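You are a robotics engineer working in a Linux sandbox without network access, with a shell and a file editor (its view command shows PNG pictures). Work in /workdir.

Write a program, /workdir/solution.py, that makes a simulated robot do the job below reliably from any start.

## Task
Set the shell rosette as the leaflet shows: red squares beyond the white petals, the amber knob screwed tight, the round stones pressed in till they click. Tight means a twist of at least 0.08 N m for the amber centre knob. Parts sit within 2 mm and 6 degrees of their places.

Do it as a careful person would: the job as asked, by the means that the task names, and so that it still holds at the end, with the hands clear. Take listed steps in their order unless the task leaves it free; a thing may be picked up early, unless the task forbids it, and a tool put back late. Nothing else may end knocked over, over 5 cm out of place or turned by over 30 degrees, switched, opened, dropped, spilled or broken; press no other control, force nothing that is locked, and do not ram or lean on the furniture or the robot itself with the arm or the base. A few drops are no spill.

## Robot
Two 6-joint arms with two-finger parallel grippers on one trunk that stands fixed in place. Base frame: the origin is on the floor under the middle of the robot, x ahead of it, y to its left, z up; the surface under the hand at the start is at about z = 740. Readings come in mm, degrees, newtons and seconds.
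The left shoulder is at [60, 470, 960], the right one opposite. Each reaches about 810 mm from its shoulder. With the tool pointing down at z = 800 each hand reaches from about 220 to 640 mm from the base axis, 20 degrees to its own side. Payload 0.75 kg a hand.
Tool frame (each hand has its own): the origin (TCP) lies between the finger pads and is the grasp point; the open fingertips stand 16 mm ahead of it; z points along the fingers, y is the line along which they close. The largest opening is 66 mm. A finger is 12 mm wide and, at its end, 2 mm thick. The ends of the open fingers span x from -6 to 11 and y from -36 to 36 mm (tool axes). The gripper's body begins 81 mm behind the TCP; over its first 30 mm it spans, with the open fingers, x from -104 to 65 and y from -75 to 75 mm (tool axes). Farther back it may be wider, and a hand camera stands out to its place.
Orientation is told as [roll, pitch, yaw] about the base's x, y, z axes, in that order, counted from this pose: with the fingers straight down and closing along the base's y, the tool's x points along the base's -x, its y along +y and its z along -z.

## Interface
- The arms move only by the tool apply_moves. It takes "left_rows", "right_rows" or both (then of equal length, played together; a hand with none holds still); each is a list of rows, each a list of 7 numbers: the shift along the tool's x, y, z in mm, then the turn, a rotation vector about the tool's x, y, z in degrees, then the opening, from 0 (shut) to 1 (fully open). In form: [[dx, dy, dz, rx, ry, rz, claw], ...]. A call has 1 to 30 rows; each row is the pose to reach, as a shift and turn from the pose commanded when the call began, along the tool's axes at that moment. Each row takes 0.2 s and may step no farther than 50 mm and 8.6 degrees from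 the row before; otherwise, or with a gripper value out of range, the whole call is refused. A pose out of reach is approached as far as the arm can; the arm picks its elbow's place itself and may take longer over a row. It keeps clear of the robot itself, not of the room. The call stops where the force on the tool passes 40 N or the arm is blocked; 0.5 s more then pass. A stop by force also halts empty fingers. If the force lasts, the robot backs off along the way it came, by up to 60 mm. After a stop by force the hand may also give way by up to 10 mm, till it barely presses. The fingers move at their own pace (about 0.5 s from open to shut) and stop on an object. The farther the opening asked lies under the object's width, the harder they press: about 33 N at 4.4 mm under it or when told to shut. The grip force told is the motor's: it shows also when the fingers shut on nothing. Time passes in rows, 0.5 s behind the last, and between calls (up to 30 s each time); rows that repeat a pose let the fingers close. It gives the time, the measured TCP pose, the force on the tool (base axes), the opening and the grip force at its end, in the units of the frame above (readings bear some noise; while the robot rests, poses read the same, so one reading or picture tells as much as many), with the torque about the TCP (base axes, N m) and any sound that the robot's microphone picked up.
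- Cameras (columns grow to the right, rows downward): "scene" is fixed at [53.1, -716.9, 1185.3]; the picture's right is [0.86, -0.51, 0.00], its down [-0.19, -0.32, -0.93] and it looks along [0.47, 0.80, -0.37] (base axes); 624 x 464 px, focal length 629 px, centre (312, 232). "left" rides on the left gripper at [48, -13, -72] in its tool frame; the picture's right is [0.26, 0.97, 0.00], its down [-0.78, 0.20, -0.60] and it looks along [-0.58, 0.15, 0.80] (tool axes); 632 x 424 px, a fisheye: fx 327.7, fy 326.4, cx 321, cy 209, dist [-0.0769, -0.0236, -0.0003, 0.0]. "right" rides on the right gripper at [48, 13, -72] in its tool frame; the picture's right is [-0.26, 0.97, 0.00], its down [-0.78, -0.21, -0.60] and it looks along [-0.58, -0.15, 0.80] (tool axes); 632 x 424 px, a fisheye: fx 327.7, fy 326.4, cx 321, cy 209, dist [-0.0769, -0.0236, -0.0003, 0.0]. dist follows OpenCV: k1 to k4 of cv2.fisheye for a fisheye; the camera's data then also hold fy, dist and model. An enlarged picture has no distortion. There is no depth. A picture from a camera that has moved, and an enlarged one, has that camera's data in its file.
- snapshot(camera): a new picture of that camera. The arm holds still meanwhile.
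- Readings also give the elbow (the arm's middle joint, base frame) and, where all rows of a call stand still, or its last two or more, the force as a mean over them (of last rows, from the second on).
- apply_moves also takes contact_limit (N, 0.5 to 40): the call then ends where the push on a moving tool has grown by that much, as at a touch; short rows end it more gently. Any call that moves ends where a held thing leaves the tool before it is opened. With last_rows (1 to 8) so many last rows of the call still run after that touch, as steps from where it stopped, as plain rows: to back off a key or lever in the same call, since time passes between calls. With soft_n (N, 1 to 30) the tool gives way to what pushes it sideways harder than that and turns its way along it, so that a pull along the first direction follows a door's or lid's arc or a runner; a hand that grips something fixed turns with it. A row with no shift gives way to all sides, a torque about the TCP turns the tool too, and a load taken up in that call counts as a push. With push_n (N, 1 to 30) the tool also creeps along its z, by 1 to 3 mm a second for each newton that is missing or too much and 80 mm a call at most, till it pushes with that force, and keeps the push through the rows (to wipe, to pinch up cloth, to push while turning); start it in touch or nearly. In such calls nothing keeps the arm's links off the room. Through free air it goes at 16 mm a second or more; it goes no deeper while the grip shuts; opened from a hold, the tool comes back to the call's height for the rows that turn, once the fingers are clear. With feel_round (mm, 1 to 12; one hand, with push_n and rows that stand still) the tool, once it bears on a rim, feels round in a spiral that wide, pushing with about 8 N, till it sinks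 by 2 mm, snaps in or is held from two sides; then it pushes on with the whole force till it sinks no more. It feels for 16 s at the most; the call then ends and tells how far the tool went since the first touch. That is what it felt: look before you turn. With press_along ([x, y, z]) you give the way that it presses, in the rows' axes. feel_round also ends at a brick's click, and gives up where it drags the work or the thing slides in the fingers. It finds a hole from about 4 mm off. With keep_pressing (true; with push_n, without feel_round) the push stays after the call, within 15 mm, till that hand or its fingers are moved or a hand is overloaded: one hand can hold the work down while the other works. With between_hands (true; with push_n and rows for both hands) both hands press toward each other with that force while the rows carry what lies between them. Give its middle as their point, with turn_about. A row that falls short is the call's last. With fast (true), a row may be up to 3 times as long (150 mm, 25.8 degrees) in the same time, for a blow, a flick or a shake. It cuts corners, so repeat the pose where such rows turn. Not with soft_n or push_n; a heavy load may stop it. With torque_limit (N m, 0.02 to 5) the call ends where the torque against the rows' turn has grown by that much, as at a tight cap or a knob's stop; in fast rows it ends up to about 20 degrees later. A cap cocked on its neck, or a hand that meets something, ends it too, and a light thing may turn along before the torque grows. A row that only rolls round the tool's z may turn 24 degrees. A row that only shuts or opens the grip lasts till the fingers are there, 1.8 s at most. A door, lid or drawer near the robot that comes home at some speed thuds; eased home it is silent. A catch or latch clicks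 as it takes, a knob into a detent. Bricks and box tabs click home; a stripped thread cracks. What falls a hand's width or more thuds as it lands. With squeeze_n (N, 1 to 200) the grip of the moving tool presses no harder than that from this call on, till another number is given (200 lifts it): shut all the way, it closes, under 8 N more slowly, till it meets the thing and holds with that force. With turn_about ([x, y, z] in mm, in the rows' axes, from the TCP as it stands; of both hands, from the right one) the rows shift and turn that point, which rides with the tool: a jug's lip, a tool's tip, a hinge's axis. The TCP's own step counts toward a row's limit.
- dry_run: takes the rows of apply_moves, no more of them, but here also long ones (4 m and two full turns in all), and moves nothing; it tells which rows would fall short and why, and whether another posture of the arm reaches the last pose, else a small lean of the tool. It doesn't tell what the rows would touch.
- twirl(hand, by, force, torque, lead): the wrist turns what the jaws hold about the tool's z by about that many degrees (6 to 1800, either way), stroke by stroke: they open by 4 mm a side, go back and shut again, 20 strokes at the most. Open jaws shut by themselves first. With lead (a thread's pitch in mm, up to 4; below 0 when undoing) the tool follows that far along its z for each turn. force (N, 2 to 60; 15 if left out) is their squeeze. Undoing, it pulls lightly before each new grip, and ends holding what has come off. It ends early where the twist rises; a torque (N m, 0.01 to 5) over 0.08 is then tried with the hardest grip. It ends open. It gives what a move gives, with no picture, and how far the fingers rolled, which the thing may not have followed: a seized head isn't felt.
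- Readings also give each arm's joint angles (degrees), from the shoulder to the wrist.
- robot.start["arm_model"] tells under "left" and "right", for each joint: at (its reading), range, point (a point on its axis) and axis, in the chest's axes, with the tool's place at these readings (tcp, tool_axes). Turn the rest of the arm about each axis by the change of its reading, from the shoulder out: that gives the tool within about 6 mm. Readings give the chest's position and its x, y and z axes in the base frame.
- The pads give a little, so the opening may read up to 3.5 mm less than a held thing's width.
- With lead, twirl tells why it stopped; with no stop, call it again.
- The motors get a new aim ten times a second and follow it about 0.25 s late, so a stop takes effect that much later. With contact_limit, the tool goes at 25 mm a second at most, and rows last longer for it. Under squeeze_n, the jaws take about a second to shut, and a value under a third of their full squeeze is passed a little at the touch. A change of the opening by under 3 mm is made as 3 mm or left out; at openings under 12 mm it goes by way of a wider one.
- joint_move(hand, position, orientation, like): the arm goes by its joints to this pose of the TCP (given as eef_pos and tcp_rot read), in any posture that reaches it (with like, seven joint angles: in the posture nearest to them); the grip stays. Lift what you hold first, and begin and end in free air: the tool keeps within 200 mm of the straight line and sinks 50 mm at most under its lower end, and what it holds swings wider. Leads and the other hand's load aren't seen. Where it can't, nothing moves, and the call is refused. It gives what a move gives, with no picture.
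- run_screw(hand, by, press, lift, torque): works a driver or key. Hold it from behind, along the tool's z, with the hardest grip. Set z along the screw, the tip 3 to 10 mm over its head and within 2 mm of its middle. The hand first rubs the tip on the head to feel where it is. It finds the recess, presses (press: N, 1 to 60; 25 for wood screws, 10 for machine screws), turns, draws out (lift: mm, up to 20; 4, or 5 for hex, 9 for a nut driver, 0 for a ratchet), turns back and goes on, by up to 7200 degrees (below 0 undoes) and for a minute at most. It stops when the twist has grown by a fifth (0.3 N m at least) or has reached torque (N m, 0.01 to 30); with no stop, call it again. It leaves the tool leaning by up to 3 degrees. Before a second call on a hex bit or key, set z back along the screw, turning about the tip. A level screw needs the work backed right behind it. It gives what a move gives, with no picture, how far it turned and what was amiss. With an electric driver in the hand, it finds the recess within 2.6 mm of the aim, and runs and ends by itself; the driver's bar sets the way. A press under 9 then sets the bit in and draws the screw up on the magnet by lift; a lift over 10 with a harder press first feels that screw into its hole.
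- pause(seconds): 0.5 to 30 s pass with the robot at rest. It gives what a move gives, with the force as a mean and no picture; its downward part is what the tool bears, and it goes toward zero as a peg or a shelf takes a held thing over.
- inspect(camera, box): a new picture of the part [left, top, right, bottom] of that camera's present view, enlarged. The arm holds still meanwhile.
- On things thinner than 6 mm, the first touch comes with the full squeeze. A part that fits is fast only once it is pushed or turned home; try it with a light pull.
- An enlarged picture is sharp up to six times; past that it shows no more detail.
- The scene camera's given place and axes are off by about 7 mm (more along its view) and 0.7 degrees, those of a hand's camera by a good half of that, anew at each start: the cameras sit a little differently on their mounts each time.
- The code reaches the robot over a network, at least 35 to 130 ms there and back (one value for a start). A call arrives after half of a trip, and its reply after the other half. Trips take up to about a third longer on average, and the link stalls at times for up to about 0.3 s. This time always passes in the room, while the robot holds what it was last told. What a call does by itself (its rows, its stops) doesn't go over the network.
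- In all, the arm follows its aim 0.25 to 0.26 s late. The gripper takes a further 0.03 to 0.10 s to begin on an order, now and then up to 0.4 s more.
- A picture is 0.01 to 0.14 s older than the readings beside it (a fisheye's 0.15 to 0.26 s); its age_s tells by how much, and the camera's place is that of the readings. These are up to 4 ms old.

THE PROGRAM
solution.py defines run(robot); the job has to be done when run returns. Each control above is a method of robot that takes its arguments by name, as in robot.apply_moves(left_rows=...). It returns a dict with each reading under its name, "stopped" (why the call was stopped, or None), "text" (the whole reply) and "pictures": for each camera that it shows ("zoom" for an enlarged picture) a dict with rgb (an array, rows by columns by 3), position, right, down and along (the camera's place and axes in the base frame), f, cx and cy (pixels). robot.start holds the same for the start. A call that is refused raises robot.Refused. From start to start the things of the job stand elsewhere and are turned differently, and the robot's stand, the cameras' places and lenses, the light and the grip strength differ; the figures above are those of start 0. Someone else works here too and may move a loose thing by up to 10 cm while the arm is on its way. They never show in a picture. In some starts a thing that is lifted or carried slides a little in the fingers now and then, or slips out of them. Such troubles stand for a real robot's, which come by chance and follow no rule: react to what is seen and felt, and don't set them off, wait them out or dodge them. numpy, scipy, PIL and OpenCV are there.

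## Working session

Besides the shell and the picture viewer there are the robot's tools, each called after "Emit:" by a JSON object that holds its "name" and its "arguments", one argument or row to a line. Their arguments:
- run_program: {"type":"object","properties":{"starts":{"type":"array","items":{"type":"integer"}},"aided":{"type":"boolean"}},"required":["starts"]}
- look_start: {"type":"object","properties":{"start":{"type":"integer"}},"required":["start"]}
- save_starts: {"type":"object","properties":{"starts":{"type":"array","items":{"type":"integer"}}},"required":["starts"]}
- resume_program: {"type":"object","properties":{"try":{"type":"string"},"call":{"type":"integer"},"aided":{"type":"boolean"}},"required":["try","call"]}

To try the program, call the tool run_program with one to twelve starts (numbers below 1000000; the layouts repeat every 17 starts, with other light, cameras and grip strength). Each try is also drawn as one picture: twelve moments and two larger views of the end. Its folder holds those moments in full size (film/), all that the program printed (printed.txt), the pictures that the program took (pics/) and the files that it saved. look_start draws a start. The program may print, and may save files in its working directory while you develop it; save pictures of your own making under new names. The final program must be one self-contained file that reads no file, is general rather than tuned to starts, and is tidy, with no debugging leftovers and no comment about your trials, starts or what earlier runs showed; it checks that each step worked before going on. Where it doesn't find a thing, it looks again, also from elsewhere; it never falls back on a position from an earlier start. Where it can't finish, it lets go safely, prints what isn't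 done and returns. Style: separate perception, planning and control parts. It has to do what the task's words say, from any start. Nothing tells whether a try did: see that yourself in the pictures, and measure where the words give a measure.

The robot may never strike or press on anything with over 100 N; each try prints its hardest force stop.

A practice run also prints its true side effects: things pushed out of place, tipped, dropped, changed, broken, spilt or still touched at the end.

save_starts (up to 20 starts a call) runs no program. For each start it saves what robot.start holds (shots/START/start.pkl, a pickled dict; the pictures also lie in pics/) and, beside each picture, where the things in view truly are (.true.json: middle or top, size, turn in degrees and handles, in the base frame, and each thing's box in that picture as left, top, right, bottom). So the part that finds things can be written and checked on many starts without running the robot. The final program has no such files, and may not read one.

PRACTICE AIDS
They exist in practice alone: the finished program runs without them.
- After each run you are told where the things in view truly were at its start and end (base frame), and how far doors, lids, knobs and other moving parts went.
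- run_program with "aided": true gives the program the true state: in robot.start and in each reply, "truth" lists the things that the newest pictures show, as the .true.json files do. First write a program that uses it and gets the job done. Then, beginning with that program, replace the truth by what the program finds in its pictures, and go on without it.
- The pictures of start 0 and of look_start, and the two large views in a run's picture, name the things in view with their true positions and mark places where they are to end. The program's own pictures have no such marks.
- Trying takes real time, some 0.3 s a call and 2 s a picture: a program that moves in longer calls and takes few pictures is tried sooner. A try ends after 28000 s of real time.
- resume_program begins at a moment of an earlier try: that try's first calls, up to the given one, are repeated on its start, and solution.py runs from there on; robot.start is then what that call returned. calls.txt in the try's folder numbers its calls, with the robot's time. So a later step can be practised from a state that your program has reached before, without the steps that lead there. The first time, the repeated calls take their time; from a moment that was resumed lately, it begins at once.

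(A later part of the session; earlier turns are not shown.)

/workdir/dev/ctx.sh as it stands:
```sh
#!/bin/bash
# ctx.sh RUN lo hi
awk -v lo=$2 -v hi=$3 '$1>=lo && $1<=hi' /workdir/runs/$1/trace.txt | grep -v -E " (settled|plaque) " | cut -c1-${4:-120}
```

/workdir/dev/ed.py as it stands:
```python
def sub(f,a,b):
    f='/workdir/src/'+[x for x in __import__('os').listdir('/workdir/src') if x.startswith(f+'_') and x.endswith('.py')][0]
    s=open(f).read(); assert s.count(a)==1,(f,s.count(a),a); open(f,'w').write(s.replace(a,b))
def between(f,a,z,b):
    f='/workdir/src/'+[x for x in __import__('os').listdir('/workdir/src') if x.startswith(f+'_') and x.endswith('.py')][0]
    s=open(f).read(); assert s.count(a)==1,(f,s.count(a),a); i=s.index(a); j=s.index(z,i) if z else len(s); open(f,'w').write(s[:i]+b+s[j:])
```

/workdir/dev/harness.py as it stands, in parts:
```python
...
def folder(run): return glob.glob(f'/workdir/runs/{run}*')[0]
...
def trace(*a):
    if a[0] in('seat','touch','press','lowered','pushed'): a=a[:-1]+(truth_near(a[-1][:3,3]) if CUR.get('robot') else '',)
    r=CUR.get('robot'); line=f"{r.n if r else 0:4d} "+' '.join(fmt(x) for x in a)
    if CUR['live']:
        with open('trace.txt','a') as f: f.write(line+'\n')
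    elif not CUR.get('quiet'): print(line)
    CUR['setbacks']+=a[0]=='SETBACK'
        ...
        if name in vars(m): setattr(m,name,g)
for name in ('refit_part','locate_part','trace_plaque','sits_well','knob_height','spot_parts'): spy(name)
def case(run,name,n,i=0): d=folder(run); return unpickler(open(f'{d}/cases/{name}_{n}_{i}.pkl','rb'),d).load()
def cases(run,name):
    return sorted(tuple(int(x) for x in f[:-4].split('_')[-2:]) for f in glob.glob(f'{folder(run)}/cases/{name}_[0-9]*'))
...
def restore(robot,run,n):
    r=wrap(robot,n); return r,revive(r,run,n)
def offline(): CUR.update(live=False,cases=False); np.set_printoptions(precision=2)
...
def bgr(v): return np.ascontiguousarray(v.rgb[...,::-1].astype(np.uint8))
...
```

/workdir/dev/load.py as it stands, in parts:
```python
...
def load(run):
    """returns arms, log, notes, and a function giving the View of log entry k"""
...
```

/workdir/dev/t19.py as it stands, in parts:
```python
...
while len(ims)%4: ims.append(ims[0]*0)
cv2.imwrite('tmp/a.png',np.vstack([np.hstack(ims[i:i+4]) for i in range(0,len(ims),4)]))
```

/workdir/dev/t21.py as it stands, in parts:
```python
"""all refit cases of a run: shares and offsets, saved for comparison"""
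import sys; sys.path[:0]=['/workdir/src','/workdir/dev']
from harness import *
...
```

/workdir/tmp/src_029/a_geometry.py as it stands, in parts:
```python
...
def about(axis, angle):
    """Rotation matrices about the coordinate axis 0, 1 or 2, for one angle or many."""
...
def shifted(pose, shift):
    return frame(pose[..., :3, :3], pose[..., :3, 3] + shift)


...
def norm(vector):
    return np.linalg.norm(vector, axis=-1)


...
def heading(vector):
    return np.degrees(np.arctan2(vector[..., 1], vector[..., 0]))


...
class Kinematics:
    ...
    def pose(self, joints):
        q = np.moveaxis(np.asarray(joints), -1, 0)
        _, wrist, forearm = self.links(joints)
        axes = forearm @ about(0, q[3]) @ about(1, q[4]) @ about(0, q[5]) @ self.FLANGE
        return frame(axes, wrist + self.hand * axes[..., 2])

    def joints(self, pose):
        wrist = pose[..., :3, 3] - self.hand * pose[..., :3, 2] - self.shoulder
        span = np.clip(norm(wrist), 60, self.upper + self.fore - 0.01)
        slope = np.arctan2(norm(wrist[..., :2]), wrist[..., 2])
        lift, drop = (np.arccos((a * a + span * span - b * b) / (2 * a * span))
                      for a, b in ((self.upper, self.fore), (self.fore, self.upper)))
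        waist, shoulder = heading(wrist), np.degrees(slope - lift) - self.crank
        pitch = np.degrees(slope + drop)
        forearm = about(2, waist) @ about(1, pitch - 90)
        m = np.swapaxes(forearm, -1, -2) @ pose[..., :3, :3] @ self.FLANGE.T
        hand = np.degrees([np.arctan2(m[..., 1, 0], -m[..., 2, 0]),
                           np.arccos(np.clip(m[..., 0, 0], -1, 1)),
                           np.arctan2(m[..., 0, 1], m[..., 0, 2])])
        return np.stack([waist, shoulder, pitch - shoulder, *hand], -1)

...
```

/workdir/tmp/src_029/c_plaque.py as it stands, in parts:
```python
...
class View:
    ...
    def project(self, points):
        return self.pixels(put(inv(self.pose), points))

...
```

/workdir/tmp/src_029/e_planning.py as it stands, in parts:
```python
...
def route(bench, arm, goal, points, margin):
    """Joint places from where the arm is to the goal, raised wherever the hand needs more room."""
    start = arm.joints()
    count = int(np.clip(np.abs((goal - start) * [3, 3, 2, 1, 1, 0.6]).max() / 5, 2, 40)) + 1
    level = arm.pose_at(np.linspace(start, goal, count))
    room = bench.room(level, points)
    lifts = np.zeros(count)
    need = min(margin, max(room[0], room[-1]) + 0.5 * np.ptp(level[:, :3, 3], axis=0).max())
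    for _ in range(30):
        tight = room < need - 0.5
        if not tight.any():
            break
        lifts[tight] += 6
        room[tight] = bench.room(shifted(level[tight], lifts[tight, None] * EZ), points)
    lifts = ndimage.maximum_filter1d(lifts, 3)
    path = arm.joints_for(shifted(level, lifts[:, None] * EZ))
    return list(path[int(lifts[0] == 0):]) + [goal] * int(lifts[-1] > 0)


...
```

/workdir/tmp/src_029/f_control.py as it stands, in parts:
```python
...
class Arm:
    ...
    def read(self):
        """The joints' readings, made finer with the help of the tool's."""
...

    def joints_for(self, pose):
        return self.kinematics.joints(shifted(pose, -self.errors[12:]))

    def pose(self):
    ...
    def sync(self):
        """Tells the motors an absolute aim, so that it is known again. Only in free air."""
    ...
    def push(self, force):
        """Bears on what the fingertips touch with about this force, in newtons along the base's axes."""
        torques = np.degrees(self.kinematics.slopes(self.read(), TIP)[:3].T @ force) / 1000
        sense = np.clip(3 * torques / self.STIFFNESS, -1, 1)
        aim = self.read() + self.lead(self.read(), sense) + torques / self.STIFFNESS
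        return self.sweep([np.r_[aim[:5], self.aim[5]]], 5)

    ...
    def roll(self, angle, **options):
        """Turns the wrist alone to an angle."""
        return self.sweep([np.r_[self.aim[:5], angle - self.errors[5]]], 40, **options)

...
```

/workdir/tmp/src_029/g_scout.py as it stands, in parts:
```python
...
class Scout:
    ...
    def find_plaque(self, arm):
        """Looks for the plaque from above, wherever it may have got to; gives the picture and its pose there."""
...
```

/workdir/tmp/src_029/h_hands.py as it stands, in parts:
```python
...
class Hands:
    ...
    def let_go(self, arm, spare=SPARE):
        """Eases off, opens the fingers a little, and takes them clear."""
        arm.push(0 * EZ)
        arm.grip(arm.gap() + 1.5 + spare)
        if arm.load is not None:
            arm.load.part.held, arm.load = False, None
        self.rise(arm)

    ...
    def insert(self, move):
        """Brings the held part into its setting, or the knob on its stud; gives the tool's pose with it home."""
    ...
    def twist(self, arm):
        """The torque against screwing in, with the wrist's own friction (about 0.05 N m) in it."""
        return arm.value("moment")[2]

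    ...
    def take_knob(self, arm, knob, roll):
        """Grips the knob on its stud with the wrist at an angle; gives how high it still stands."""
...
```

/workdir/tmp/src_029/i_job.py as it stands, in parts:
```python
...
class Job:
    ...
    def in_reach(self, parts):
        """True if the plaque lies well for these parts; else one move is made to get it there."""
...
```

View /workdir/runs/029_start18/film.png

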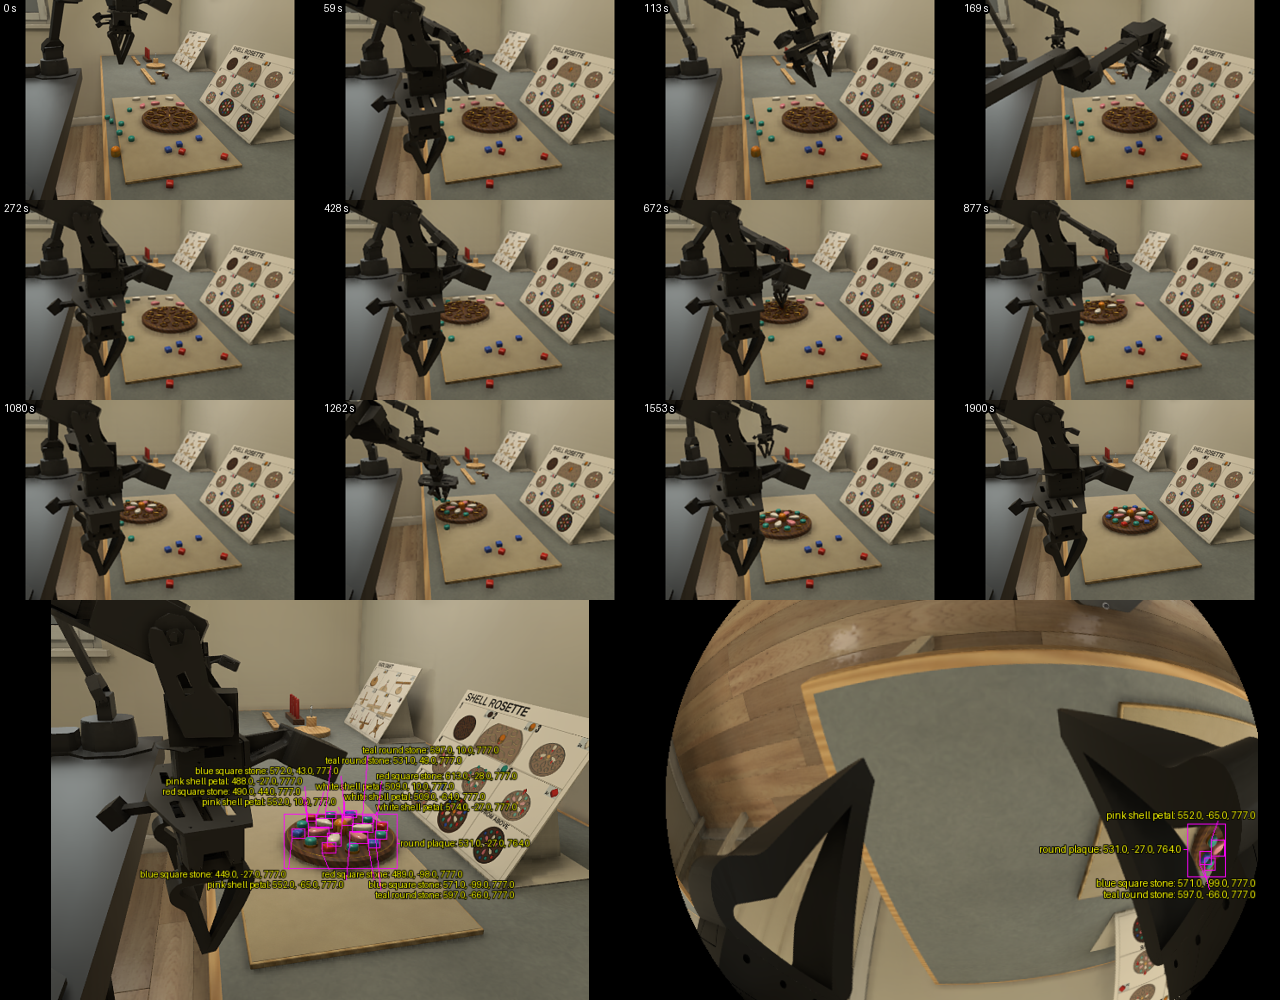

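```bash
cd /workdir; cat > /tmp/e.py <<'EOF'
import sys; sys.path.insert(0,'/workdir/dev')
from ed import *
sub('a','''    def joints(self, pose):
        wrist = pose[..., :3, 3] - self.hand * pose[..., :3, 2] - self.shoulder
        span = np.clip(norm(wrist), 60, self.upper + self.fore - 0.01)
''','''    def joints(self, pose, least_bend=0.5):
        """The joints for a pose; one that would leave the elbow less bent is drawn toward the shoulder."""
        wrist = pose[..., :3, 3] - self.hand * pose[..., :3, 2] - self.shoulder
        span = np.clip(norm(wrist), 60, norm(self.upper * EX + self.fore * about(2, least_bend)[..., 0]))
''')
sub('f','''    def joints_for(self, pose):
        return self.kinematics.joints(shifted(pose, -self.errors[12:]))
''','''    def joints_for(self, pose, least_bend=14):
        """The joints for a true pose. The elbow stays bent, as friction reads as a large force in a straight arm."""
        return self.kinematics.joints(shifted(pose, -self.errors[12:]), least_bend)
''')
sub('e','''    path = arm.joints_for(shifted(level, lifts[:, None] * EZ))
''','''    path = arm.joints_for(shifted(level, lifts[:, None] * EZ), 14 + np.minimum(lifts, 14))
''')
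EOF
python3 /tmp/e.py; dev/ctx.sh 029_start21 100 2000 | grep -B7 -A5 SETBACK; echo; dev/ctx.sh 029_start23 100 2000 | grep -B7 -A7 SETBACK;  echo; dev/ctx.sh 029_start19 300 2000 | grep -B10 -A7 SETBACK; python3 - <<'EOF'
import pickle,glob,numpy as np
for d in sorted(glob.glob('/workdir/runs/029*')):
    log=pickle.load(open(d+'/log.pkl','rb'))[0]
    R=[(n,r) for n,(_,_,r) in log.items() if 'left_eef_pos' in r]
    e=sorted((min(r['left_joint angles'][3],r['right_joint angles'][3]),n) for n,r in R)
    f=sorted((max(np.linalg.norm(r['left_ft_force']),np.linalg.norm(r['right_ft_force'])).round(),n) for n,r in R)
    print(d[-8:],e[:3],[(float(a),b) for a,b in f[-3:]])
EOF
```

```text
 513 touch [2.0 1.5 1.0] 2.50 
 514 !! snap 
 514 press 10 [0.8 0.5 -0.5] 13.80 
 516 ==== teal [276.0 30.2 757.7] 0 5
 518 measure teal 1 0.51 0.27 [269.1 34.6 750.9] [1.0 0.0 0.0] 0.03
 518 plan right False tilt 33.20 41.00
 520 pick refit [-0.1 -0.7 0.3 -0.0 -0.0 -0.5] 0.20
 520 SETBACK the teal round stone doesn't lie as it was seen
 525 ==== teal [314.7 110.1 757.7] 0 5
 527 measure teal 1 0.94 0.46 [311.8 111.2 749.8] [0.0 0.0 1.0] 0.01
 527 plan left True tilt 0.01 0.00
 529 pick refit [0.1 -0.4 -0.3 -0.0 0.0 -0.2] 0.91
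 532 shut 19.20 20.90 [-0.0 0.6 0.5]

 808 touch [0.1 1.7 0.7] 2.60 TRUE z 777 tilt 0
 809 press 5 [-0.3 0.1 0.8] 8.50 TRUE z 777 tilt 1
 811 ==== blue [515.1 -79.0 757.7] 0 3
 813 measure blue 1 0.83 0.24 [515.8 -79.9 750.3] [0.0 0.0 1.0] 0.01
 813 plan right True tilt 9.99 10.00
 815 pick refit [-0.3 -0.7 0.4 -0.0 -0.0 0.2] 0.94
 822 unsettled [0.6 2.3 0.0] 5.13
 822 SETBACK the fingers don't get down round their aim
 825 sync True [0.0 -4.3 2.4 0.2 -1.4 0.1]
 828 ==== blue [515.5 -80.6 757.5] 1 3
 830 measure blue 1 0.90 0.16 [515.1 -79.8 750.5] [-0.0 -0.0 1.0] 0.01
 830 plan right True tilt 10.00 10.00
 833 pick refit [0.6 -0.3 -0.1 0.0 -0.0 -0.1] 0.93
 837 shut 16.60 17.90 [-0.1 -0.3 -0.7]
 840 in hand [0.0 0.1 -0.5 -0.0 0.5 0.0] 0.86

 439 ==== pink [515.0 207.0 757.7] 0 2
 441 measure pink 1 0.91 0.32 [517.0 206.5 750.5] [0.0 -0.0 1.0] 0.00
 441 plan left True tilt 0.00 0.00
 443 pick refit [-0.7 0.3 0.4 -0.0 0.0 -0.3] 0.94
 446 shut 20.50 22.40 [1.2 -0.7 0.1]
 449 in hand [-0.5 -0.1 -0.5 0.0 0.0 -0.2] 0.88
 453 lowered [0.5 -0.1 2.6] 9.20 TRUE z 780 tilt 7
 454 pushed [0.5 -0.0 2.0] 10.50 TRUE z 780 tilt 9
 457 ==== press left 0.00
 459 seat pink [2.0 0.1 1.8 -0.6 -1.2 0.5] 0.67 TRUE z 780 tilt 8
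 459 SETBACK the pink petal doesn't sit in its setting
 461 ==== pink [401.9 66.0 776.7] 1 2
 463 measure pink 1 0.82 0.14 [402.5 65.5 774.4] [-0.1 0.0 1.0] 7.33
 465 measure pink 2 0.76 0.22 [403.5 66.1 773.3] [-0.1 0.0 1.0] 8.16
 465 plan left True tilt 8.16 0.00
 467 pick refit [-0.6 -0.2 0.3 0.0 0.0 0.3] 0.85
 470 shut 20.80 22.40 [-0.1 0.4 -0.2]
 473 in hand [1.2 -0.4 -0.1 -0.0 2.7 0.3] 0.64
_start17 [(28.5, 18), (29.3, 17), (29.5, 16)] [(25.0, 59), (26.0, 729), (27.0, 62)]
_start18 [(8.7, 80), (9.0, 73), (9.2, 70)] [(26.0, 781), (29.0, 646), (29.0, 970)]
_start19 [(29.7, 29), (29.7, 68), (32.3, 59)] [(24.0, 910), (26.0, 737), (26.0, 918)]
_start20 [(28.1, 63), (30.1, 20), (30.2, 62)] [(26.0, 857), (26.0, 858), (30.0, 627)]
_start21 [(28.7, 24), (28.8, 64), (30.6, 60)] [(26.0, 514), (27.0, 555), (28.0, 26)]
_start23 [(25.1, 825), (27.3, 826), (29.3, 58)] [(28.0, 617), (35.0, 609), (36.0, 659)]
_start25 [(28.7, 62), (35.6, 428), (36.0, 74)] [(26.0, 852), (29.0, 666), (29.0, 701)]
_start26 [(32.6, 61), (33.1, 15), (35.5, 320)] [(24.0, 656), (24.0, 897), (26.0, 657)]
_start27 [(31.3, 24), (32.1, 17), (33.8, 67)] [(27.0, 324), (31.0, 465), (31.0, 540)]
_start29 [(29.0, 70), (30.0, 17), (31.7, 16)] [(28.0, 766), (30.0, 712), (34.0, 778)]
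_start30 [(27.6, 63), (28.6, 16), (31.4, 32)] [(26.0, 828), (28.0, 580), (30.0, 622)]
_start31 [(31.9, 76), (32.3, 61), (32.5, 75)] [(25.0, 575), (29.0, 565), (35.0, 524)]
```

```bash
cd /workdir; for s in 29 25 18; do ls runs/029_start$s/ck | sort -n | tail -2 | tr '\n' ' '; grep -E "tighten|drag" runs/029_start$s/trace.txt | cut -c1-60 | tr '\n' ';'; echo; done
cat > solution.py <<'EOF'
import sys; sys.path[:0]=['/workdir/src','/workdir/dev']
from harness import *
from i_job import *
import glob
def run(robot):
    t=robot.start['time']
    for d in glob.glob('/workdir/runs/029_*'):
        n=max(int(f[:-4]) for f in os.listdir(d+'/ck') if f[0]!='s')
        r=pickle.load(open(d+'/log.pkl','rb'))[0][n][2]
        if abs(r.get('time',-99)-t)<0.2 or n==N.get(d[-2:]) and d.endswith(WHICH): break
    r,job=restore(robot,os.path.basename(d),n)
    knob=next(p for p in job.bench.parts if p.shape is KNOB)
    arm=min(job.arms,key=lambda a:norm(job.bench.plaque[:3,3]-a.kinematics.shoulder))
    print(d,'height',job.hands.take_knob(arm,knob,0))
    arm.push(-12*EZ); s=arm.joints()[5]; h0=heading(job.bench.plaque[:3,0]); out=[]
    for k in range(1,26):
        arm.roll(s-1.5*k); out.append(f'{arm.joints()[5]-s:.1f}:{job.hands.twist(arm):.2f}')
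    print(' '.join(out)); job.hands.let_go(arm)
    job.scout.find_plaque(arm); print('plaque turned',heading(job.bench.plaque[:3,0])-h0)
N={};WHICH='x'
EOF
```

```text
942.pkl 955.pkl  151 ==== drag [-104.0 112.0 0.0] right 35.00; 164 dragged [-1.7 2.2 -0.5] 5.00 [9.7 13.6 -0.8]; 220 ==== drag [32.0 -208.0 0.0] right 35.00; 231 dragged [-1.9 0.1 -0.2] 5.00 [-0.9 -0.1 0.5]; 359 tighten 2.83 70.00 26.40; 360 tighten 5.09 170.00 26.40; 361 tighten 8.28 200.00 26.40; 362 tighten 10.83 270.00 26.40; 383 ==== drag [-32.0 200.0 0.0] right 30.00; 393 dragged [1.1 1.0 -0.5] 26.40 [11.1 13.8 1.3]; 706 ==== drag [0.0 -160.0 0.0] left 30.00; 714 dragged [1.7 -0.5 -1.2] 26.40 [-5.9 10.3 -3.8]; 942 ==== drag [109.6 52.9 0.0] right 30.00; 950 dragged [-2.6 3.9 0.2] 26.40 [7.0 6.7 0.4];
910.pkl 929.pkl   90 ==== drag [-32.0 32.0 0.0] left 10.00; 100 dragged [0.5 0.1 -1.1] 5.30 [-0.9 -0.1 -2.8]; 249 tighten 2.77 80.00 26.40; 250 tighten 5.07 180.00 26.40; 251 tighten 7.87 250.00 26.40; 252 tighten 11.21 230.00 26.40; 723 ==== drag [-56.0 -144.0 0.0] left 15.00; 734 dragged [1.7 -1.6 -0.2] 26.40 [-1.4 1.0 1.0]; 910 ==== drag [97.7 100.7 0.0] left 15.00; 924 dragged [0.3 -3.5 0.0] 26.60 [-5.8 3.4 -1.7];
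960.pkl 977.pkl  152 ==== drag [-80.0 88.0 0.0] right 25.00; 164 dragged [-4.3 3.2 -0.9] 5.10 [-6.4 -9.5 0.0]; 329 tighten 1.30 290.00 26.40; 330 tighten 4.74 270.00 26.40; 774 ==== drag [-16.0 -112.0 0.0] left 15.00; 783 dragged [2.2 -1.5 0.8] 26.40 [10.0 -13.7 0.6]; 960 ==== drag [107.5 18.8 0.0] right 20.00; 972 dragged [1.8 -3.1 0.1] 26.40 [-10.0 -9.6 -4.7];
```

```bash
cd /workdir; cat > solution.py <<'EOF'
import sys; sys.path[:0]=['/workdir/src','/workdir/dev']
from harness import *
from i_job import *
def run(robot):
    def dist(x):
        r=pickle.load(open(folder(x[0])+'/log.pkl','rb'))[0][x[1]][2]
        return norm(np.array(r['pictures']['zoom']['position'])-robot.start['pictures']['zoom']['position'])
    d,n=min([('029_start29',955),('029_start25',929),('029_start18',977)],key=dist)
    r,job=restore(robot,d,n)
    knob=next(p for p in job.bench.parts if p.shape is KNOB)
    arm=min(job.arms,key=lambda a:norm(job.bench.plaque[:3,3]-a.kinematics.shoulder))
    arm.sync()
    print(d,'height',job.hands.take_knob(arm,knob,0))
    arm.push(-12*EZ); s=arm.joints()[5]; h0=heading(job.bench.plaque[:3,0]); out=[]
    for k in range(1,31):
        arm.roll(s-1.5*k); out.append(f'{arm.joints()[5]-s:.1f}:{job.hands.twist(arm):.2f}')
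    print(' '.join(out)); job.hands.let_go(arm)
    job.scout.find_plaque(arm); print('plaque turned',heading(job.bench.plaque[:3,0])-h0)
EOF
cp solution.py dev/knobtest.py; tail -3 runs/029_start29/calls.txt; sed -n '955,957p' runs/029_start29/calls.txt
```

```text
962 1859.3 s apply_moves
963 1862.5 s apply_moves
964 1863.8 s apply_moves
955 1842.4 s inspect
956 1846.9 s apply_moves
957 1847.0 s inspect
```

Emit:
{"name": "resume_program", "arguments": {
  "try": "029_start29",
  "call": 955,
  "aided": true
}}

```text
start 29: the program crashed; ended at 1849 s after 4 calls; force stops 0; side effects: none; picture: runs/030_start29/film.png
truly, at the start (base frame, mm): round plaque middle [580.0, -23.0, 764.0], turned -90.0 degrees; white shell petal middle [510.0, 286.0, 757.0], turned -62.0 degrees; red square stone middle [529.0, -249.0, 757.0], turned 49.0 degrees; pink shell petal middle [475.0, 159.0, 757.0], turned -135.0 degrees; blue square stone middle [490.0, -203.0, 757.0], turned -105.0 degrees; white shell petal middle [476.0, 225.0, 757.0], turned -20.0 degrees; red square stone middle [490.0, -268.0, 757.0], turned -98.0 degrees; pink shell petal middle [624.0, 170.0, 757.0], turned 82.0 degrees; blue square stone middle [660.0, -191.0, 757.0], turned 52.0 degrees; white shell petal middle [632.0, 284.0, 757.0], turned 64.0 degrees; red square stone middle [678.0, -275.0, 757.0], turned 155.0 degrees; pink shell petal middle [556.0, 209.0, 757.0], turned -49.0 degrees; blue square stone middle [587.0, -218.0, 757.0], turned -79.0 degrees; teal round stone middle [367.0, 189.0, 747.0], turned 174.0 degrees; teal round stone middle [390.0, 106.0, 757.0], turned 0.0 degrees; teal round stone middle [412.0, 52.0, 757.0], turned -64.0 degrees
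truly, at the end (base frame, mm): round plaque middle [578.0, -19.0, 764.0], turned -81.0 degrees; white shell petal middle [550.0, 14.0, 777.0], turned 130.0 degrees; red square stone middle [548.0, -96.0, 777.0], turned 24.0 degrees; pink shell petal middle [605.0, -53.0, 777.0], turned -51.0 degrees; blue square stone middle [629.0, -83.0, 777.0], turned 174.0 degrees; white shell petal middle [562.0, -59.0, 777.0], turned -111.0 degrees; red square stone middle [525.0, 44.0, 777.0], turned -6.0 degrees; pink shell petal middle [535.0, -26.0, 777.0], turned -171.0 degrees; blue square stone middle [606.0, 57.0, 777.0], turned 24.0 degrees; white shell petal middle [620.0, -13.0, 777.0], turned 10.0 degrees; red square stone middle [658.0, -7.0, 777.0], turned -126.0 degrees; pink shell petal middle [592.0, 21.0, 777.0], turned 70.0 degrees; blue square stone middle [497.0, -32.0, 777.0], turned -36.0 degrees; teal round stone middle [507.0, 7.0, 777.0], turned 131.0 degrees; teal round stone middle [636.0, 29.0, 777.0], turned 19.0 degrees; teal round stone middle [566.0, 56.0, 777.0], turned -50.0 degrees
Traceback (most recent call last):
  File "solution.py", line 13, in run
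    print(d,'height',job.hands.take_knob(arm,knob,0))
                     ~~~~~~~~~~~~~~~~~~~^^^^^^^^^^^^
  File "/workdir/src/h_hands.py", line 218, in take_knob
    self.hover(arm, knob_grip(self.bench, arm, roll))
    ~~~~~~~~~~^^^^^^^^^^^^^^^^^^^^^^^^^^^^^^^^^^^^^^^
  File "/workdir/src/h_hands.py", line 22, in hover
    raise Setback("the arm was stopped on its way" + " or lost its load" * (arm.load is not None))
f_control.Setback: the arm was stopped on its way
```

```bash
cd /workdir; python3 - <<'EOF'
s=open('solution.py').read()
s=s.replace("""    arm=min(job.arms""","""    job.scout.active.sync()
    while not job.in_reach([]): pass
    arm=min(job.arms""").replace("    arm.sync()\n","")
open('solution.py','w').write(s); open('dev/knobtest.py','w').write(s)
EOF
```

```text
(no output)
```

Emit:
{"name": "resume_program", "arguments": {
  "try": "029_start29",
  "call": 955,
  "aided": true
}}

```text
start 29: the program ran to its end; ended at 1917 s after 57 calls; force stops 0; side effects: none; picture: runs/031_start29/film.png
truly, at the start (base frame, mm): round plaque middle [580.0, -23.0, 764.0], turned -90.0 degrees; white shell petal middle [510.0, 286.0, 757.0], turned -62.0 degrees; red square stone middle [529.0, -249.0, 757.0], turned 49.0 degrees; pink shell petal middle [475.0, 159.0, 757.0], turned -135.0 degrees; blue square stone middle [490.0, -203.0, 757.0], turned -105.0 degrees; white shell petal middle [476.0, 225.0, 757.0], turned -20.0 degrees; red square stone middle [490.0, -268.0, 757.0], turned -98.0 degrees; pink shell petal middle [624.0, 170.0, 757.0], turned 82.0 degrees; blue square stone middle [660.0, -191.0, 757.0], turned 52.0 degrees; white shell petal middle [632.0, 284.0, 757.0], turned 64.0 degrees; red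 square stone middle [678.0, -275.0, 757.0], turned 155.0 degrees; pink shell petal middle [556.0, 209.0, 757.0], turned -49.0 degrees; blue square stone middle [587.0, -218.0, 757.0], turned -79.0 degrees; teal round stone middle [367.0, 189.0, 747.0], turned 174.0 degrees; teal round stone middle [390.0, 106.0, 757.0], turned 0.0 degrees; teal round stone middle [412.0, 52.0, 757.0], turned -64.0 degrees
truly, at the end (base frame, mm): round plaque middle [490.0, -101.0, 764.0], turned -80.0 degrees; white shell petal middle [463.0, -68.0, 777.0], turned 130.0 degrees; red square stone middle [462.0, -178.0, 777.0], turned 25.0 degrees; pink shell petal middle [517.0, -134.0, 777.0], turned -50.0 degrees; blue square stone middle [543.0, -164.0, 777.0], turned 175.0 degrees; white shell petal middle [475.0, -141.0, 777.0], turned -111.0 degrees; red square stone middle [438.0, -38.0, 777.0], turned -5.0 degrees; pink shell petal middle [448.0, -108.0, 777.0], turned -170.0 degrees; blue square stone middle [519.0, -24.0, 777.0], turned 25.0 degrees; white shell petal middle [532.0, -94.0, 777.0], turned 10.0 degrees; red square stone middle [571.0, -87.0, 777.0], turned -125.0 degrees; pink shell petal middle [504.0, -61.0, 777.0], turned 70.0 degrees; blue square stone middle [409.0, -114.0, 777.0], turned -35.0 degrees; teal round stone middle [419.0, -75.0, 777.0], turned 131.0 degrees; teal round stone middle [548.0, -53.0, 777.0], turned 19.0 degrees; teal round stone middle [477.0, -26.0, 777.0], turned -49.0 degrees
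029_start29 height 0.5854197804625301
-0.9:-0.18 -2.0:-0.25 -3.8:-0.17 -4.9:-0.22 -7.0:-0.18 -8.1:-0.22 -9.8:-0.23 -11.0:-0.23 -12.9:-0.20 -14.1:-0.18 -15.8:-0.17 -17.1:-0.17 -19.0:-0.13 -20.6:-0.07 -22.1:-0.17 -23.4:-0.12 -24.9:-0.10 -26.5:-0.09 -28.1:-0.09 -29.7:-0.01 -30.9:-0.07 -32.6:-0.07 -34.0:-0.13 -35.4:-0.04 -37.0:-0.09 -38.7:-0.08 -39.9:-0.06 -41.6:-0.07 -42.7:-0.07 -44.3:-0.10
plaque turned 0.0036133164463478806
```

Emit:
{"name": "resume_program", "arguments": {
  "try": "029_start25",
  "call": 929,
  "aided": true
}}

```text
start 25: the program crashed; ended at 2020 s after 106 calls; force stops 12, the hardest at 40 N; side effects: ro plaque is still touched; ro petal2 is still touched; picture: runs/032_start25/film.png
truly, at the start (base frame, mm): round plaque middle [526.0, 67.0, 764.0], turned -85.0 degrees; white shell petal middle [482.0, 367.0, 757.0], turned -73.0 degrees; red square stone middle [567.0, -198.0, 757.0], turned 70.0 degrees; pink shell petal middle [420.0, 238.0, 757.0], turned -5.0 degrees; blue square stone middle [419.0, -157.0, 757.0], turned 109.0 degrees; white shell petal middle [363.0, 296.0, 757.0], turned -172.0 degrees; red square stone middle [478.0, -170.0, 757.0], turned 7.0 degrees; pink shell petal middle [641.0, 249.0, 751.0], turned 97.0 degrees; blue square stone middle [610.0, -86.0, 757.0], turned 149.0 degrees; white shell petal middle [543.0, 409.0, 747.0], turned 0.0 degrees; red square stone middle [610.0, -201.0, 757.0], turned 133.0 degrees; pink shell petal middle [491.0, 267.0, 757.0], turned 6.0 degrees; blue square stone middle [523.0, -114.0, 757.0], turned -86.0 degrees; teal round stone middle [331.0, 240.0, 757.0], turned 78.0 degrees; teal round stone middle [322.0, 192.0, 757.0],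 turned -2.0 degrees; teal round stone middle [362.0, 108.0, 757.0], turned -85.0 degrees
truly, at the end (base frame, mm): round plaque middle [412.0, 142.0, 833.0], turned -109.0 degrees; white shell petal middle [387.0, 108.0, 848.0], turned -136.0 degrees; red square stone middle [405.0, 213.0, 874.0], turned 57.0 degrees; pink shell petal middle [381.0, 148.0, 863.0], turned 166.0 degrees; blue square stone middle [346.0, 156.0, 881.0], turned 31.0 degrees; white shell petal middle [411.0, 178.0, 860.0], turned 98.0 degrees; red square stone middle [359.0, 81.0, 851.0], turned 2.0 degrees; pink shell petal middle [424.0, 99.0, 829.0], turned -80.0 degrees; blue square stone middle [476.0, 195.0, 837.0], turned 85.0 degrees; white shell petal middle [455.0, 129.0, 825.0], turned -14.0 degrees; red square stone middle [488.0, 120.0, 808.0], turned 115.0 degrees; pink shell petal middle [448.0, 168.0, 841.0], turned 44.0 degrees; blue square stone middle [430.0, 63.0, 814.0], turned -31.0 degrees; teal round stone middle [393.0, 68.0, 832.0], turned 114.0 degrees; teal round stone middle [348.0, 118.0, 868.0], turned -34.0 degrees; teal round stone middle [373.0, 189.0, 880.0], turned -138.0 degrees
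029_start25 height 0.7571539425794072
-0.9:-0.16 -2.4:-0.10 -4.0:-0.11 -5.6:-0.06 -6.8:-0.17 -8.1:-0.12 -10.3:-0.06 -11.6:-0.07 -13.1:-0.08 -14.6:-0.11 -15.8:-0.13 -17.4:-0.07 -18.7:-0.16 -20.2:-0.24 -21.5:-0.23 -22.9:-0.21 -24.4:-0.18 -25.9:-0.20 -27.8:-0.21 -29.4:-0.22 -30.7:-0.16 -32.3:-0.16 -33.9:-0.18 -34.4:-0.32 -35.1:-0.53 -36.8:-0.45 -38.2:-0.51 -40.6:-0.37 -41.4:-0.47 -43.1:-0.42
Traceback (most recent call last):
  File "solution.py", line 19, in run
    job.scout.find_plaque(arm); print('plaque turned',heading(job.bench.plaque[:3,0])-h0)
    ~~~~~~~~~~~~~~~~~~~~~^^^^^
  File "/workdir/src/g_scout.py", line 204, in find_plaque
    raise Setback("the plaque is nowhere to be seen")
f_control.Setback: the plaque is nowhere to be seen
```

```bash
cd /workdir; cat > dev/s5.py <<'EOF'
"""knob's yaw against the plaque's, from the tightening on"""
import pickle,glob,sys
for d in sorted(sum([glob.glob(f'/workdir/runs/{r}*') for r in sys.argv[1:]],[])):
    log=pickle.load(open(d+'/log.pkl','rb'))[0]; L=[l.split() for l in open(d+'/trace.txt')]
    t=[int(w[0]) for w in L if w[1]=='tighten'] or [0]; drags=[int(w[0]) for w in L if w[1]=='dragged']; out=[];last=None
    for n in sorted(log):
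        T=log[n][2].get('truth') or []
        k=[x for x in T if 'knob' in x['name']]; p=[x for x in T if 'plaque' in x['name']]
        if n in drags and n>t[0]: out.append('DRAG')
        if n in t: out.append('T%.2f'%[float(w[3])/1000 for w in L if w[1]=='tighten' and int(w[0])==n][0])
        if k and p and n>t[0]-18:
            rel=(k[0]['yaw']-p[0]['yaw']+180)%360-180
            if last is None or abs(rel-last)>1 or out[-1]=='DRAG' or n in t: out.append(f"{n}:{rel:.0f}/{p[0]['yaw']:.0f}"); last=rel
    print(d[-11:],*out)
EOF
python3 dev/s5.py 029
```

```text
029_start17 T0.22 T0.26 DRAG DRAG
029_start18 T0.29 T0.27 DRAG DRAG
029_start19 T0.09 T0.15 T0.26 T0.30 DRAG DRAG
029_start20 T0.18 T0.24 T0.26 DRAG DRAG
029_start21 T0.12 T0.15 T0.22 T0.36 DRAG DRAG
029_start23 T0.14 T0.21 T0.27 DRAG DRAG
029_start25 T0.08 T0.18 T0.25 T0.23 DRAG DRAG
029_start26 T0.19 T0.13 T0.19 T0.35 T0.44 DRAG DRAG
029_start27 T0.03 T0.11 T0.14 T0.22 T0.26 DRAG DRAG
029_start29 T0.07 T0.17 T0.20 T0.27 DRAG DRAG DRAG
029_start30 T0.20 T0.16 T0.26 DRAG DRAG
029_start31 T0.10 T0.17 T0.22 T0.28 DRAG DRAG
```

```bash
cd /workdir; python3 - <<'EOF'
import pickle,collections
log=pickle.load(open('runs/029_start25/log.pkl','rb'))[0]
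c=collections.Counter()
for n in log:
    for t in log[n][2].get('truth') or []: c[t['name']]+=1
print(c)
for n in (243,244,245,246,247,248,249,250,252,253,256,300,725,726,912,913):
    T=log[n][2].get('truth') or []; print(n,log[n][0],len(T),[t['name'][:4] for t in T][-4:])
print(log[249][2]['text'][:1500])
EOF
ls shots/0 shots/0/pics 2>/dev/null | head; grep -l knob -r shots --include=*.json | head -3
```

```text
Counter({'white shell petal': 2814, 'red square stone': 2814, 'pink shell petal': 2814, 'blue square stone': 2814, 'teal round stone': 2814, 'round plaque': 938})
243 apply_moves 16 ['blue', 'teal', 'teal', 'teal']
244 inspect 16 ['blue', 'teal', 'teal', 'teal']
245 apply_moves 16 ['blue', 'teal', 'teal', 'teal']
246 apply_moves 16 ['blue', 'teal', 'teal', 'teal']
247 apply_moves 16 ['blue', 'teal', 'teal', 'teal']
248 apply_moves 16 ['blue', 'teal', 'teal', 'teal']
249 apply_moves 16 ['blue', 'teal', 'teal', 'teal']
250 apply_moves 16 ['blue', 'teal', 'teal', 'teal']
252 apply_moves 16 ['blue', 'teal', 'teal', 'teal']
253 apply_moves 16 ['blue', 'teal', 'teal', 'teal']
256 apply_moves 16 ['blue', 'teal', 'teal', 'teal']
300 apply_moves 16 ['blue', 'teal', 'teal', 'teal']
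725 apply_moves 16 ['blue', 'teal', 'teal', 'teal']
726 apply_moves 16 ['blue', 'teal', 'teal', 'teal']
912 apply_moves 16 ['blue', 'teal', 'teal', 'teal']
913 apply_moves 16 ['blue', 'teal', 'teal', 'teal']
time: 613.9
left_eef_pos: [486.6, 101.6, 794.1]
left_tcp_rot: [0.4, -0.7, -43.4]
left_ft_force: [-9.2, 7.7, 12.9]
left_moment: [-0.13, -0.28, 0.08]
left_finger_gap: 26.4
left_grasp_force: 21.6
left_joint angles: [40.9, 53.7, 0.0, 55.0, -0.4, 70.6, -2.4]
left_elbow: [269.0, 288.0, 1090.0]
right_eef_pos: [294.1, -480.8, 933.8]
right_tcp_rot: [-0.6, -2.6, 8.6]
right_ft_force: [0.2, 0.2, -0.6]
right_moment: [0.0, -0.01, 0.0]
right_finger_gap: 66.0
right_grasp_force: 0.1
right_joint angles: [-2.6, -19.8, 0.0, 135.3, -0.1, 61.8, -11.2]
right_elbow: [14.2, -468.0, 1262.1]
left joints allow a turn about the tool's z of: [170.0, -170.0]
chest position: [-0.2, -0.1, 960.1]
chest axes: [[1.0, 0.0, 0.0002], [0.0, 1.0, 0.0001], [-0.0002, -0.0001, 1.0]]
shots/0:
pics
start.pkl

shots/0/pics:
000_left.json
000_left.png
000_left.true.json
000_right.json
000_right.png
```

```bash
cd /workdir; ls runs/029_start25/ck | sort -n | tr '\n' ' ' | cut -c1-120; cat > solution.py <<'EOF'
import sys; sys.path[:0]=['/workdir/src','/workdir/dev']
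from harness import *
from i_job import *
def scan(job,arm,steps,size):
    s=arm.joints()[5]; out=[]; a0=arm.aim[5]+arm.errors[5]
    for k in range(1,steps+1):
        arm.roll(a0+size*k); out.append(f'{arm.joints()[5]-s:.1f}:{job.hands.twist(arm):.2f}/{0.2*(arm.aim[5]-arm.read()[5]):.2f}')
    print(' '.join(out)); print('   plaque yaw',arm.link.state['truth'][0]['yaw'])
def run(robot):
    r,job=restore(robot,'029_start25',255)
    knob=next(p for p in job.bench.parts if p.shape is KNOB)
    arm=job.scout.active; arm.sync()
    print('height',job.hands.take_knob(arm,knob,0),heading(job.bench.plaque[:3,0]))
    arm.push(-9*EZ); scan(job,arm,30,-0.7); job.hands.let_go(arm)
    print('height',job.hands.take_knob(arm,knob,0),heading(job.bench.plaque[:3,0]))
    arm.push(-9*EZ); scan(job,arm,40,1); job.hands.let_go(arm)
    print('height',job.hands.take_knob(arm,knob,0),heading(job.bench.plaque[:3,0]))
    arm.push(-9*EZ); scan(job,arm,30,-1); job.hands.let_go(arm)
    print('height',job.hands.take_knob(arm,knob,0),heading(job.bench.plaque[:3,0]))
    job.hands.let_go(arm)
EOF
```

```text
start.pkl 90.pkl 105.pkl 124.pkl 147.pkl 255.pkl 277.pkl 286.pkl 305.pkl 315.pkl 334.pkl 349.pkl 364.pkl 379.pkl 395.pkl
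```

Emit:
{"name": "resume_program", "arguments": {
  "try": "029_start25",
  "call": 255,
  "aided": true
}}

```text
start 25: the program ran to its end; ended at 793 s after 140 calls; force stops 0; side effects: none; picture: runs/033_start25/film.png
truly, at the start (base frame, mm): round plaque middle [526.0, 67.0, 764.0], turned -85.0 degrees; white shell petal middle [482.0, 367.0, 757.0], turned -73.0 degrees; red square stone middle [567.0, -198.0, 757.0], turned 70.0 degrees; pink shell petal middle [420.0, 238.0, 757.0], turned -5.0 degrees; blue square stone middle [419.0, -157.0, 757.0], turned 109.0 degrees; white shell petal middle [363.0, 296.0, 757.0], turned -172.0 degrees; red square stone middle [478.0, -170.0, 757.0], turned 7.0 degrees; pink shell petal middle [641.0, 249.0, 751.0], turned 97.0 degrees; blue square stone middle [610.0, -86.0, 757.0], turned 149.0 degrees; white shell petal middle [543.0, 409.0, 747.0], turned 0.0 degrees; red square stone middle [610.0, -201.0, 757.0], turned 133.0 degrees; pink shell petal middle [491.0, 267.0, 757.0], turned 6.0 degrees; blue square stone middle [523.0, -114.0, 757.0], turned -86.0 degrees; teal round stone middle [331.0, 240.0, 757.0], turned 78.0 degrees; teal round stone middle [322.0, 192.0, 757.0], turned -2.0 degrees; teal round stone middle [362.0, 108.0, 757.0], turned -85.0 degrees
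truly, at the end (base frame, mm): round plaque middle [487.0, 109.0, 764.0], turned -83.0 degrees; red square stone middle [565.0, -197.0, 757.0], turned 70.0 degrees; pink shell petal middle [419.0, 239.0, 757.0], turned -5.0 degrees; blue square stone middle [418.0, -155.0, 757.0], turned 109.0 degrees; white shell petal middle [362.0, 297.0, 757.0], turned -172.0 degrees; red square stone middle [476.0, -169.0, 757.0], turned 8.0 degrees; pink shell petal middle [641.0, 251.0, 751.0], turned 97.0 degrees; blue square stone middle [608.0, -85.0, 757.0], turned 149.0 degrees; red square stone middle [609.0, -199.0, 757.0], turned 133.0 degrees; pink shell petal middle [490.0, 268.0, 757.0], turned 6.0 degrees; blue square stone middle [522.0, -113.0, 757.0], turned -86.0 degrees; teal round stone middle [330.0, 241.0, 757.0], turned 78.0 degrees; teal round stone middle [321.0, 193.0, 757.0], turned -2.0 degrees; teal round stone middle [361.0, 110.0, 757.0], turned -85.0 degrees; teal round stone middle [366.0, 53.0, 757.0], turned -85.0 degrees; teal round stone middle [349.0, 7.0, 757.0], turned 25.0 degrees
height 0.8445450412509672 6.434308691679228
0.0:-0.09/-0.15 -0.9:-0.14/-0.12 -1.6:-0.11/-0.11 -2.7:-0.13/-0.04 -3.1:-0.10/-0.08 -3.4:-0.20/-0.18 -4.3:-0.07/-0.14 -5.1:-0.15/-0.11 -5.9:-0.17/-0.10 -6.3:-0.13/-0.16 -7.0:-0.12/-0.16 -7.9:-0.17/-0.12 -8.4:-0.19/-0.15 -9.4:-0.11/-0.10 -9.4:-0.19/-0.22 -10.5:-0.17/-0.16 -11.1:-0.21/-0.18 -11.8:-0.16/-0.18 -12.8:-0.08/-0.11 -13.7:-0.05/-0.08 -14.0:-0.13/-0.16 -15.2:-0.02/-0.06 -15.8:-0.07/-0.08 -16.4:-0.04/-0.10 -16.9:-0.06/-0.14 -17.7:-0.14/-0.12 -18.3:-0.14/-0.14 -19.1:-0.15/-0.12 -19.5:-0.16/-0.18 -20.3:-0.14/-0.16
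   plaque yaw -83.0
height 0.6562003320927943 6.821667940738507
0.1:0.09/0.14 1.1:0.10/0.14 2.1:0.15/0.13 2.9:0.19/0.17 3.7:0.20/0.22 5.0:0.19/0.16 6.1:0.23/0.14 6.7:0.25/0.22 7.8:0.24/0.21 8.9:0.26/0.19 9.6:0.28/0.25 10.7:0.23/0.23 12.1:0.22/0.14 12.8:0.19/0.20 14.0:0.20/0.16 14.8:0.20/0.19 16.1:0.16/0.13 16.9:0.21/0.18 18.4:0.12/0.08 19.3:0.19/0.10 20.6:0.04/0.03 21.0:0.14/0.16 22.7:0.06/0.02 22.9:0.14/0.18 24.1:0.11/0.15 25.2:0.13/0.12 26.1:0.17/0.14 27.2:0.12/0.12 27.9:0.18/0.18 29.4:0.14/0.09 30.1:0.20/0.14 31.2:0.17/0.12 31.7:0.23/0.22 32.5:0.25/0.26 33.6:0.23/0.23 34.8:0.27/0.21 35.8:0.27/0.20 36.7:0.23/0.21 38.2:0.11/0.13 39.2:0.11/0.12
   plaque yaw -83.0
height 0.5126882469699012 6.490208082166137
-0.4:-0.16/-0.10 -1.2:-0.15/-0.14 -2.1:-0.16/-0.16 -3.1:-0.19/-0.16 -4.1:-0.15/-0.17 -5.2:-0.14/-0.14 -6.0:-0.16/-0.18 -7.2:-0.15/-0.15 -8.2:-0.16/-0.15 -9.3:-0.13/-0.12 -10.2:-0.13/-0.14 -11.3:-0.16/-0.13 -12.2:-0.13/-0.14 -13.1:-0.15/-0.16 -14.5:-0.12/-0.08 -15.5:-0.14/-0.08 -16.2:-0.18/-0.14 -17.3:-0.17/-0.12 -18.3:-0.11/-0.12 -19.3:-0.12/-0.12 -20.3:-0.12/-0.12 -21.3:-0.08/-0.12 -22.5:-0.07/-0.09 -23.6:-0.11/-0.07 -24.6:-0.05/-0.06 -25.3:-0.04/-0.13 -26.7:-0.10/-0.05 -27.3:-0.11/-0.11 -28.3:-0.07/-0.12 -29.6:-0.01/-0.06
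   plaque yaw -83.0
height 1.16428333813883 6.644547345374576
```

```bash
cd /workdir; grep -E " knob " runs/033_start25/trace.txt; cat > dev/t23.py <<'EOF'
"""knob seen from above, rectified in the plaque's frame"""
from harness import *
globals().update({k:v for k,v in M.items() if not k.startswith('__')})
offline(); ims=[]
for spec in sys.argv[1:]:
    run,ns=spec.split(':')
    for n in (map(int,ns.split(',')) if ns else [c[0] for c in cases(run,'knob_height')]):
        (v,plaque),_=case(run,'knob_height',n); im=bgr(v); c=v.project(put(plaque,[0,0,12])); r=22*v.focal/norm(v.pose[:3,3]-plaque[:3,3])
        ims.append(np.clip(1.3*cv2.warpAffine(im,np.array([[300/r,0,300-c[0]*300/r],[0,300/r,300-c[1]*300/r]]),(600,600),flags=cv2.INTER_CUBIC),0,255).astype(np.uint8))
while len(ims)%2: ims.append(0*ims[0])
cv2.imwrite('tmp/a.png',np.vstack([np.hstack(ims[i:i+2]) for i in range(0,len(ims),2)]))
EOF
python3 dev/t23.py 033_start25:
```

```text
 258 knob [0.1 0.1 0.8] 0.47
 298 knob [0.1 0.0 0.7] 0.54
 347 knob [0.2 0.0 0.5] 0.52
 387 knob [-0.1 0.1 1.2] 0.51
```

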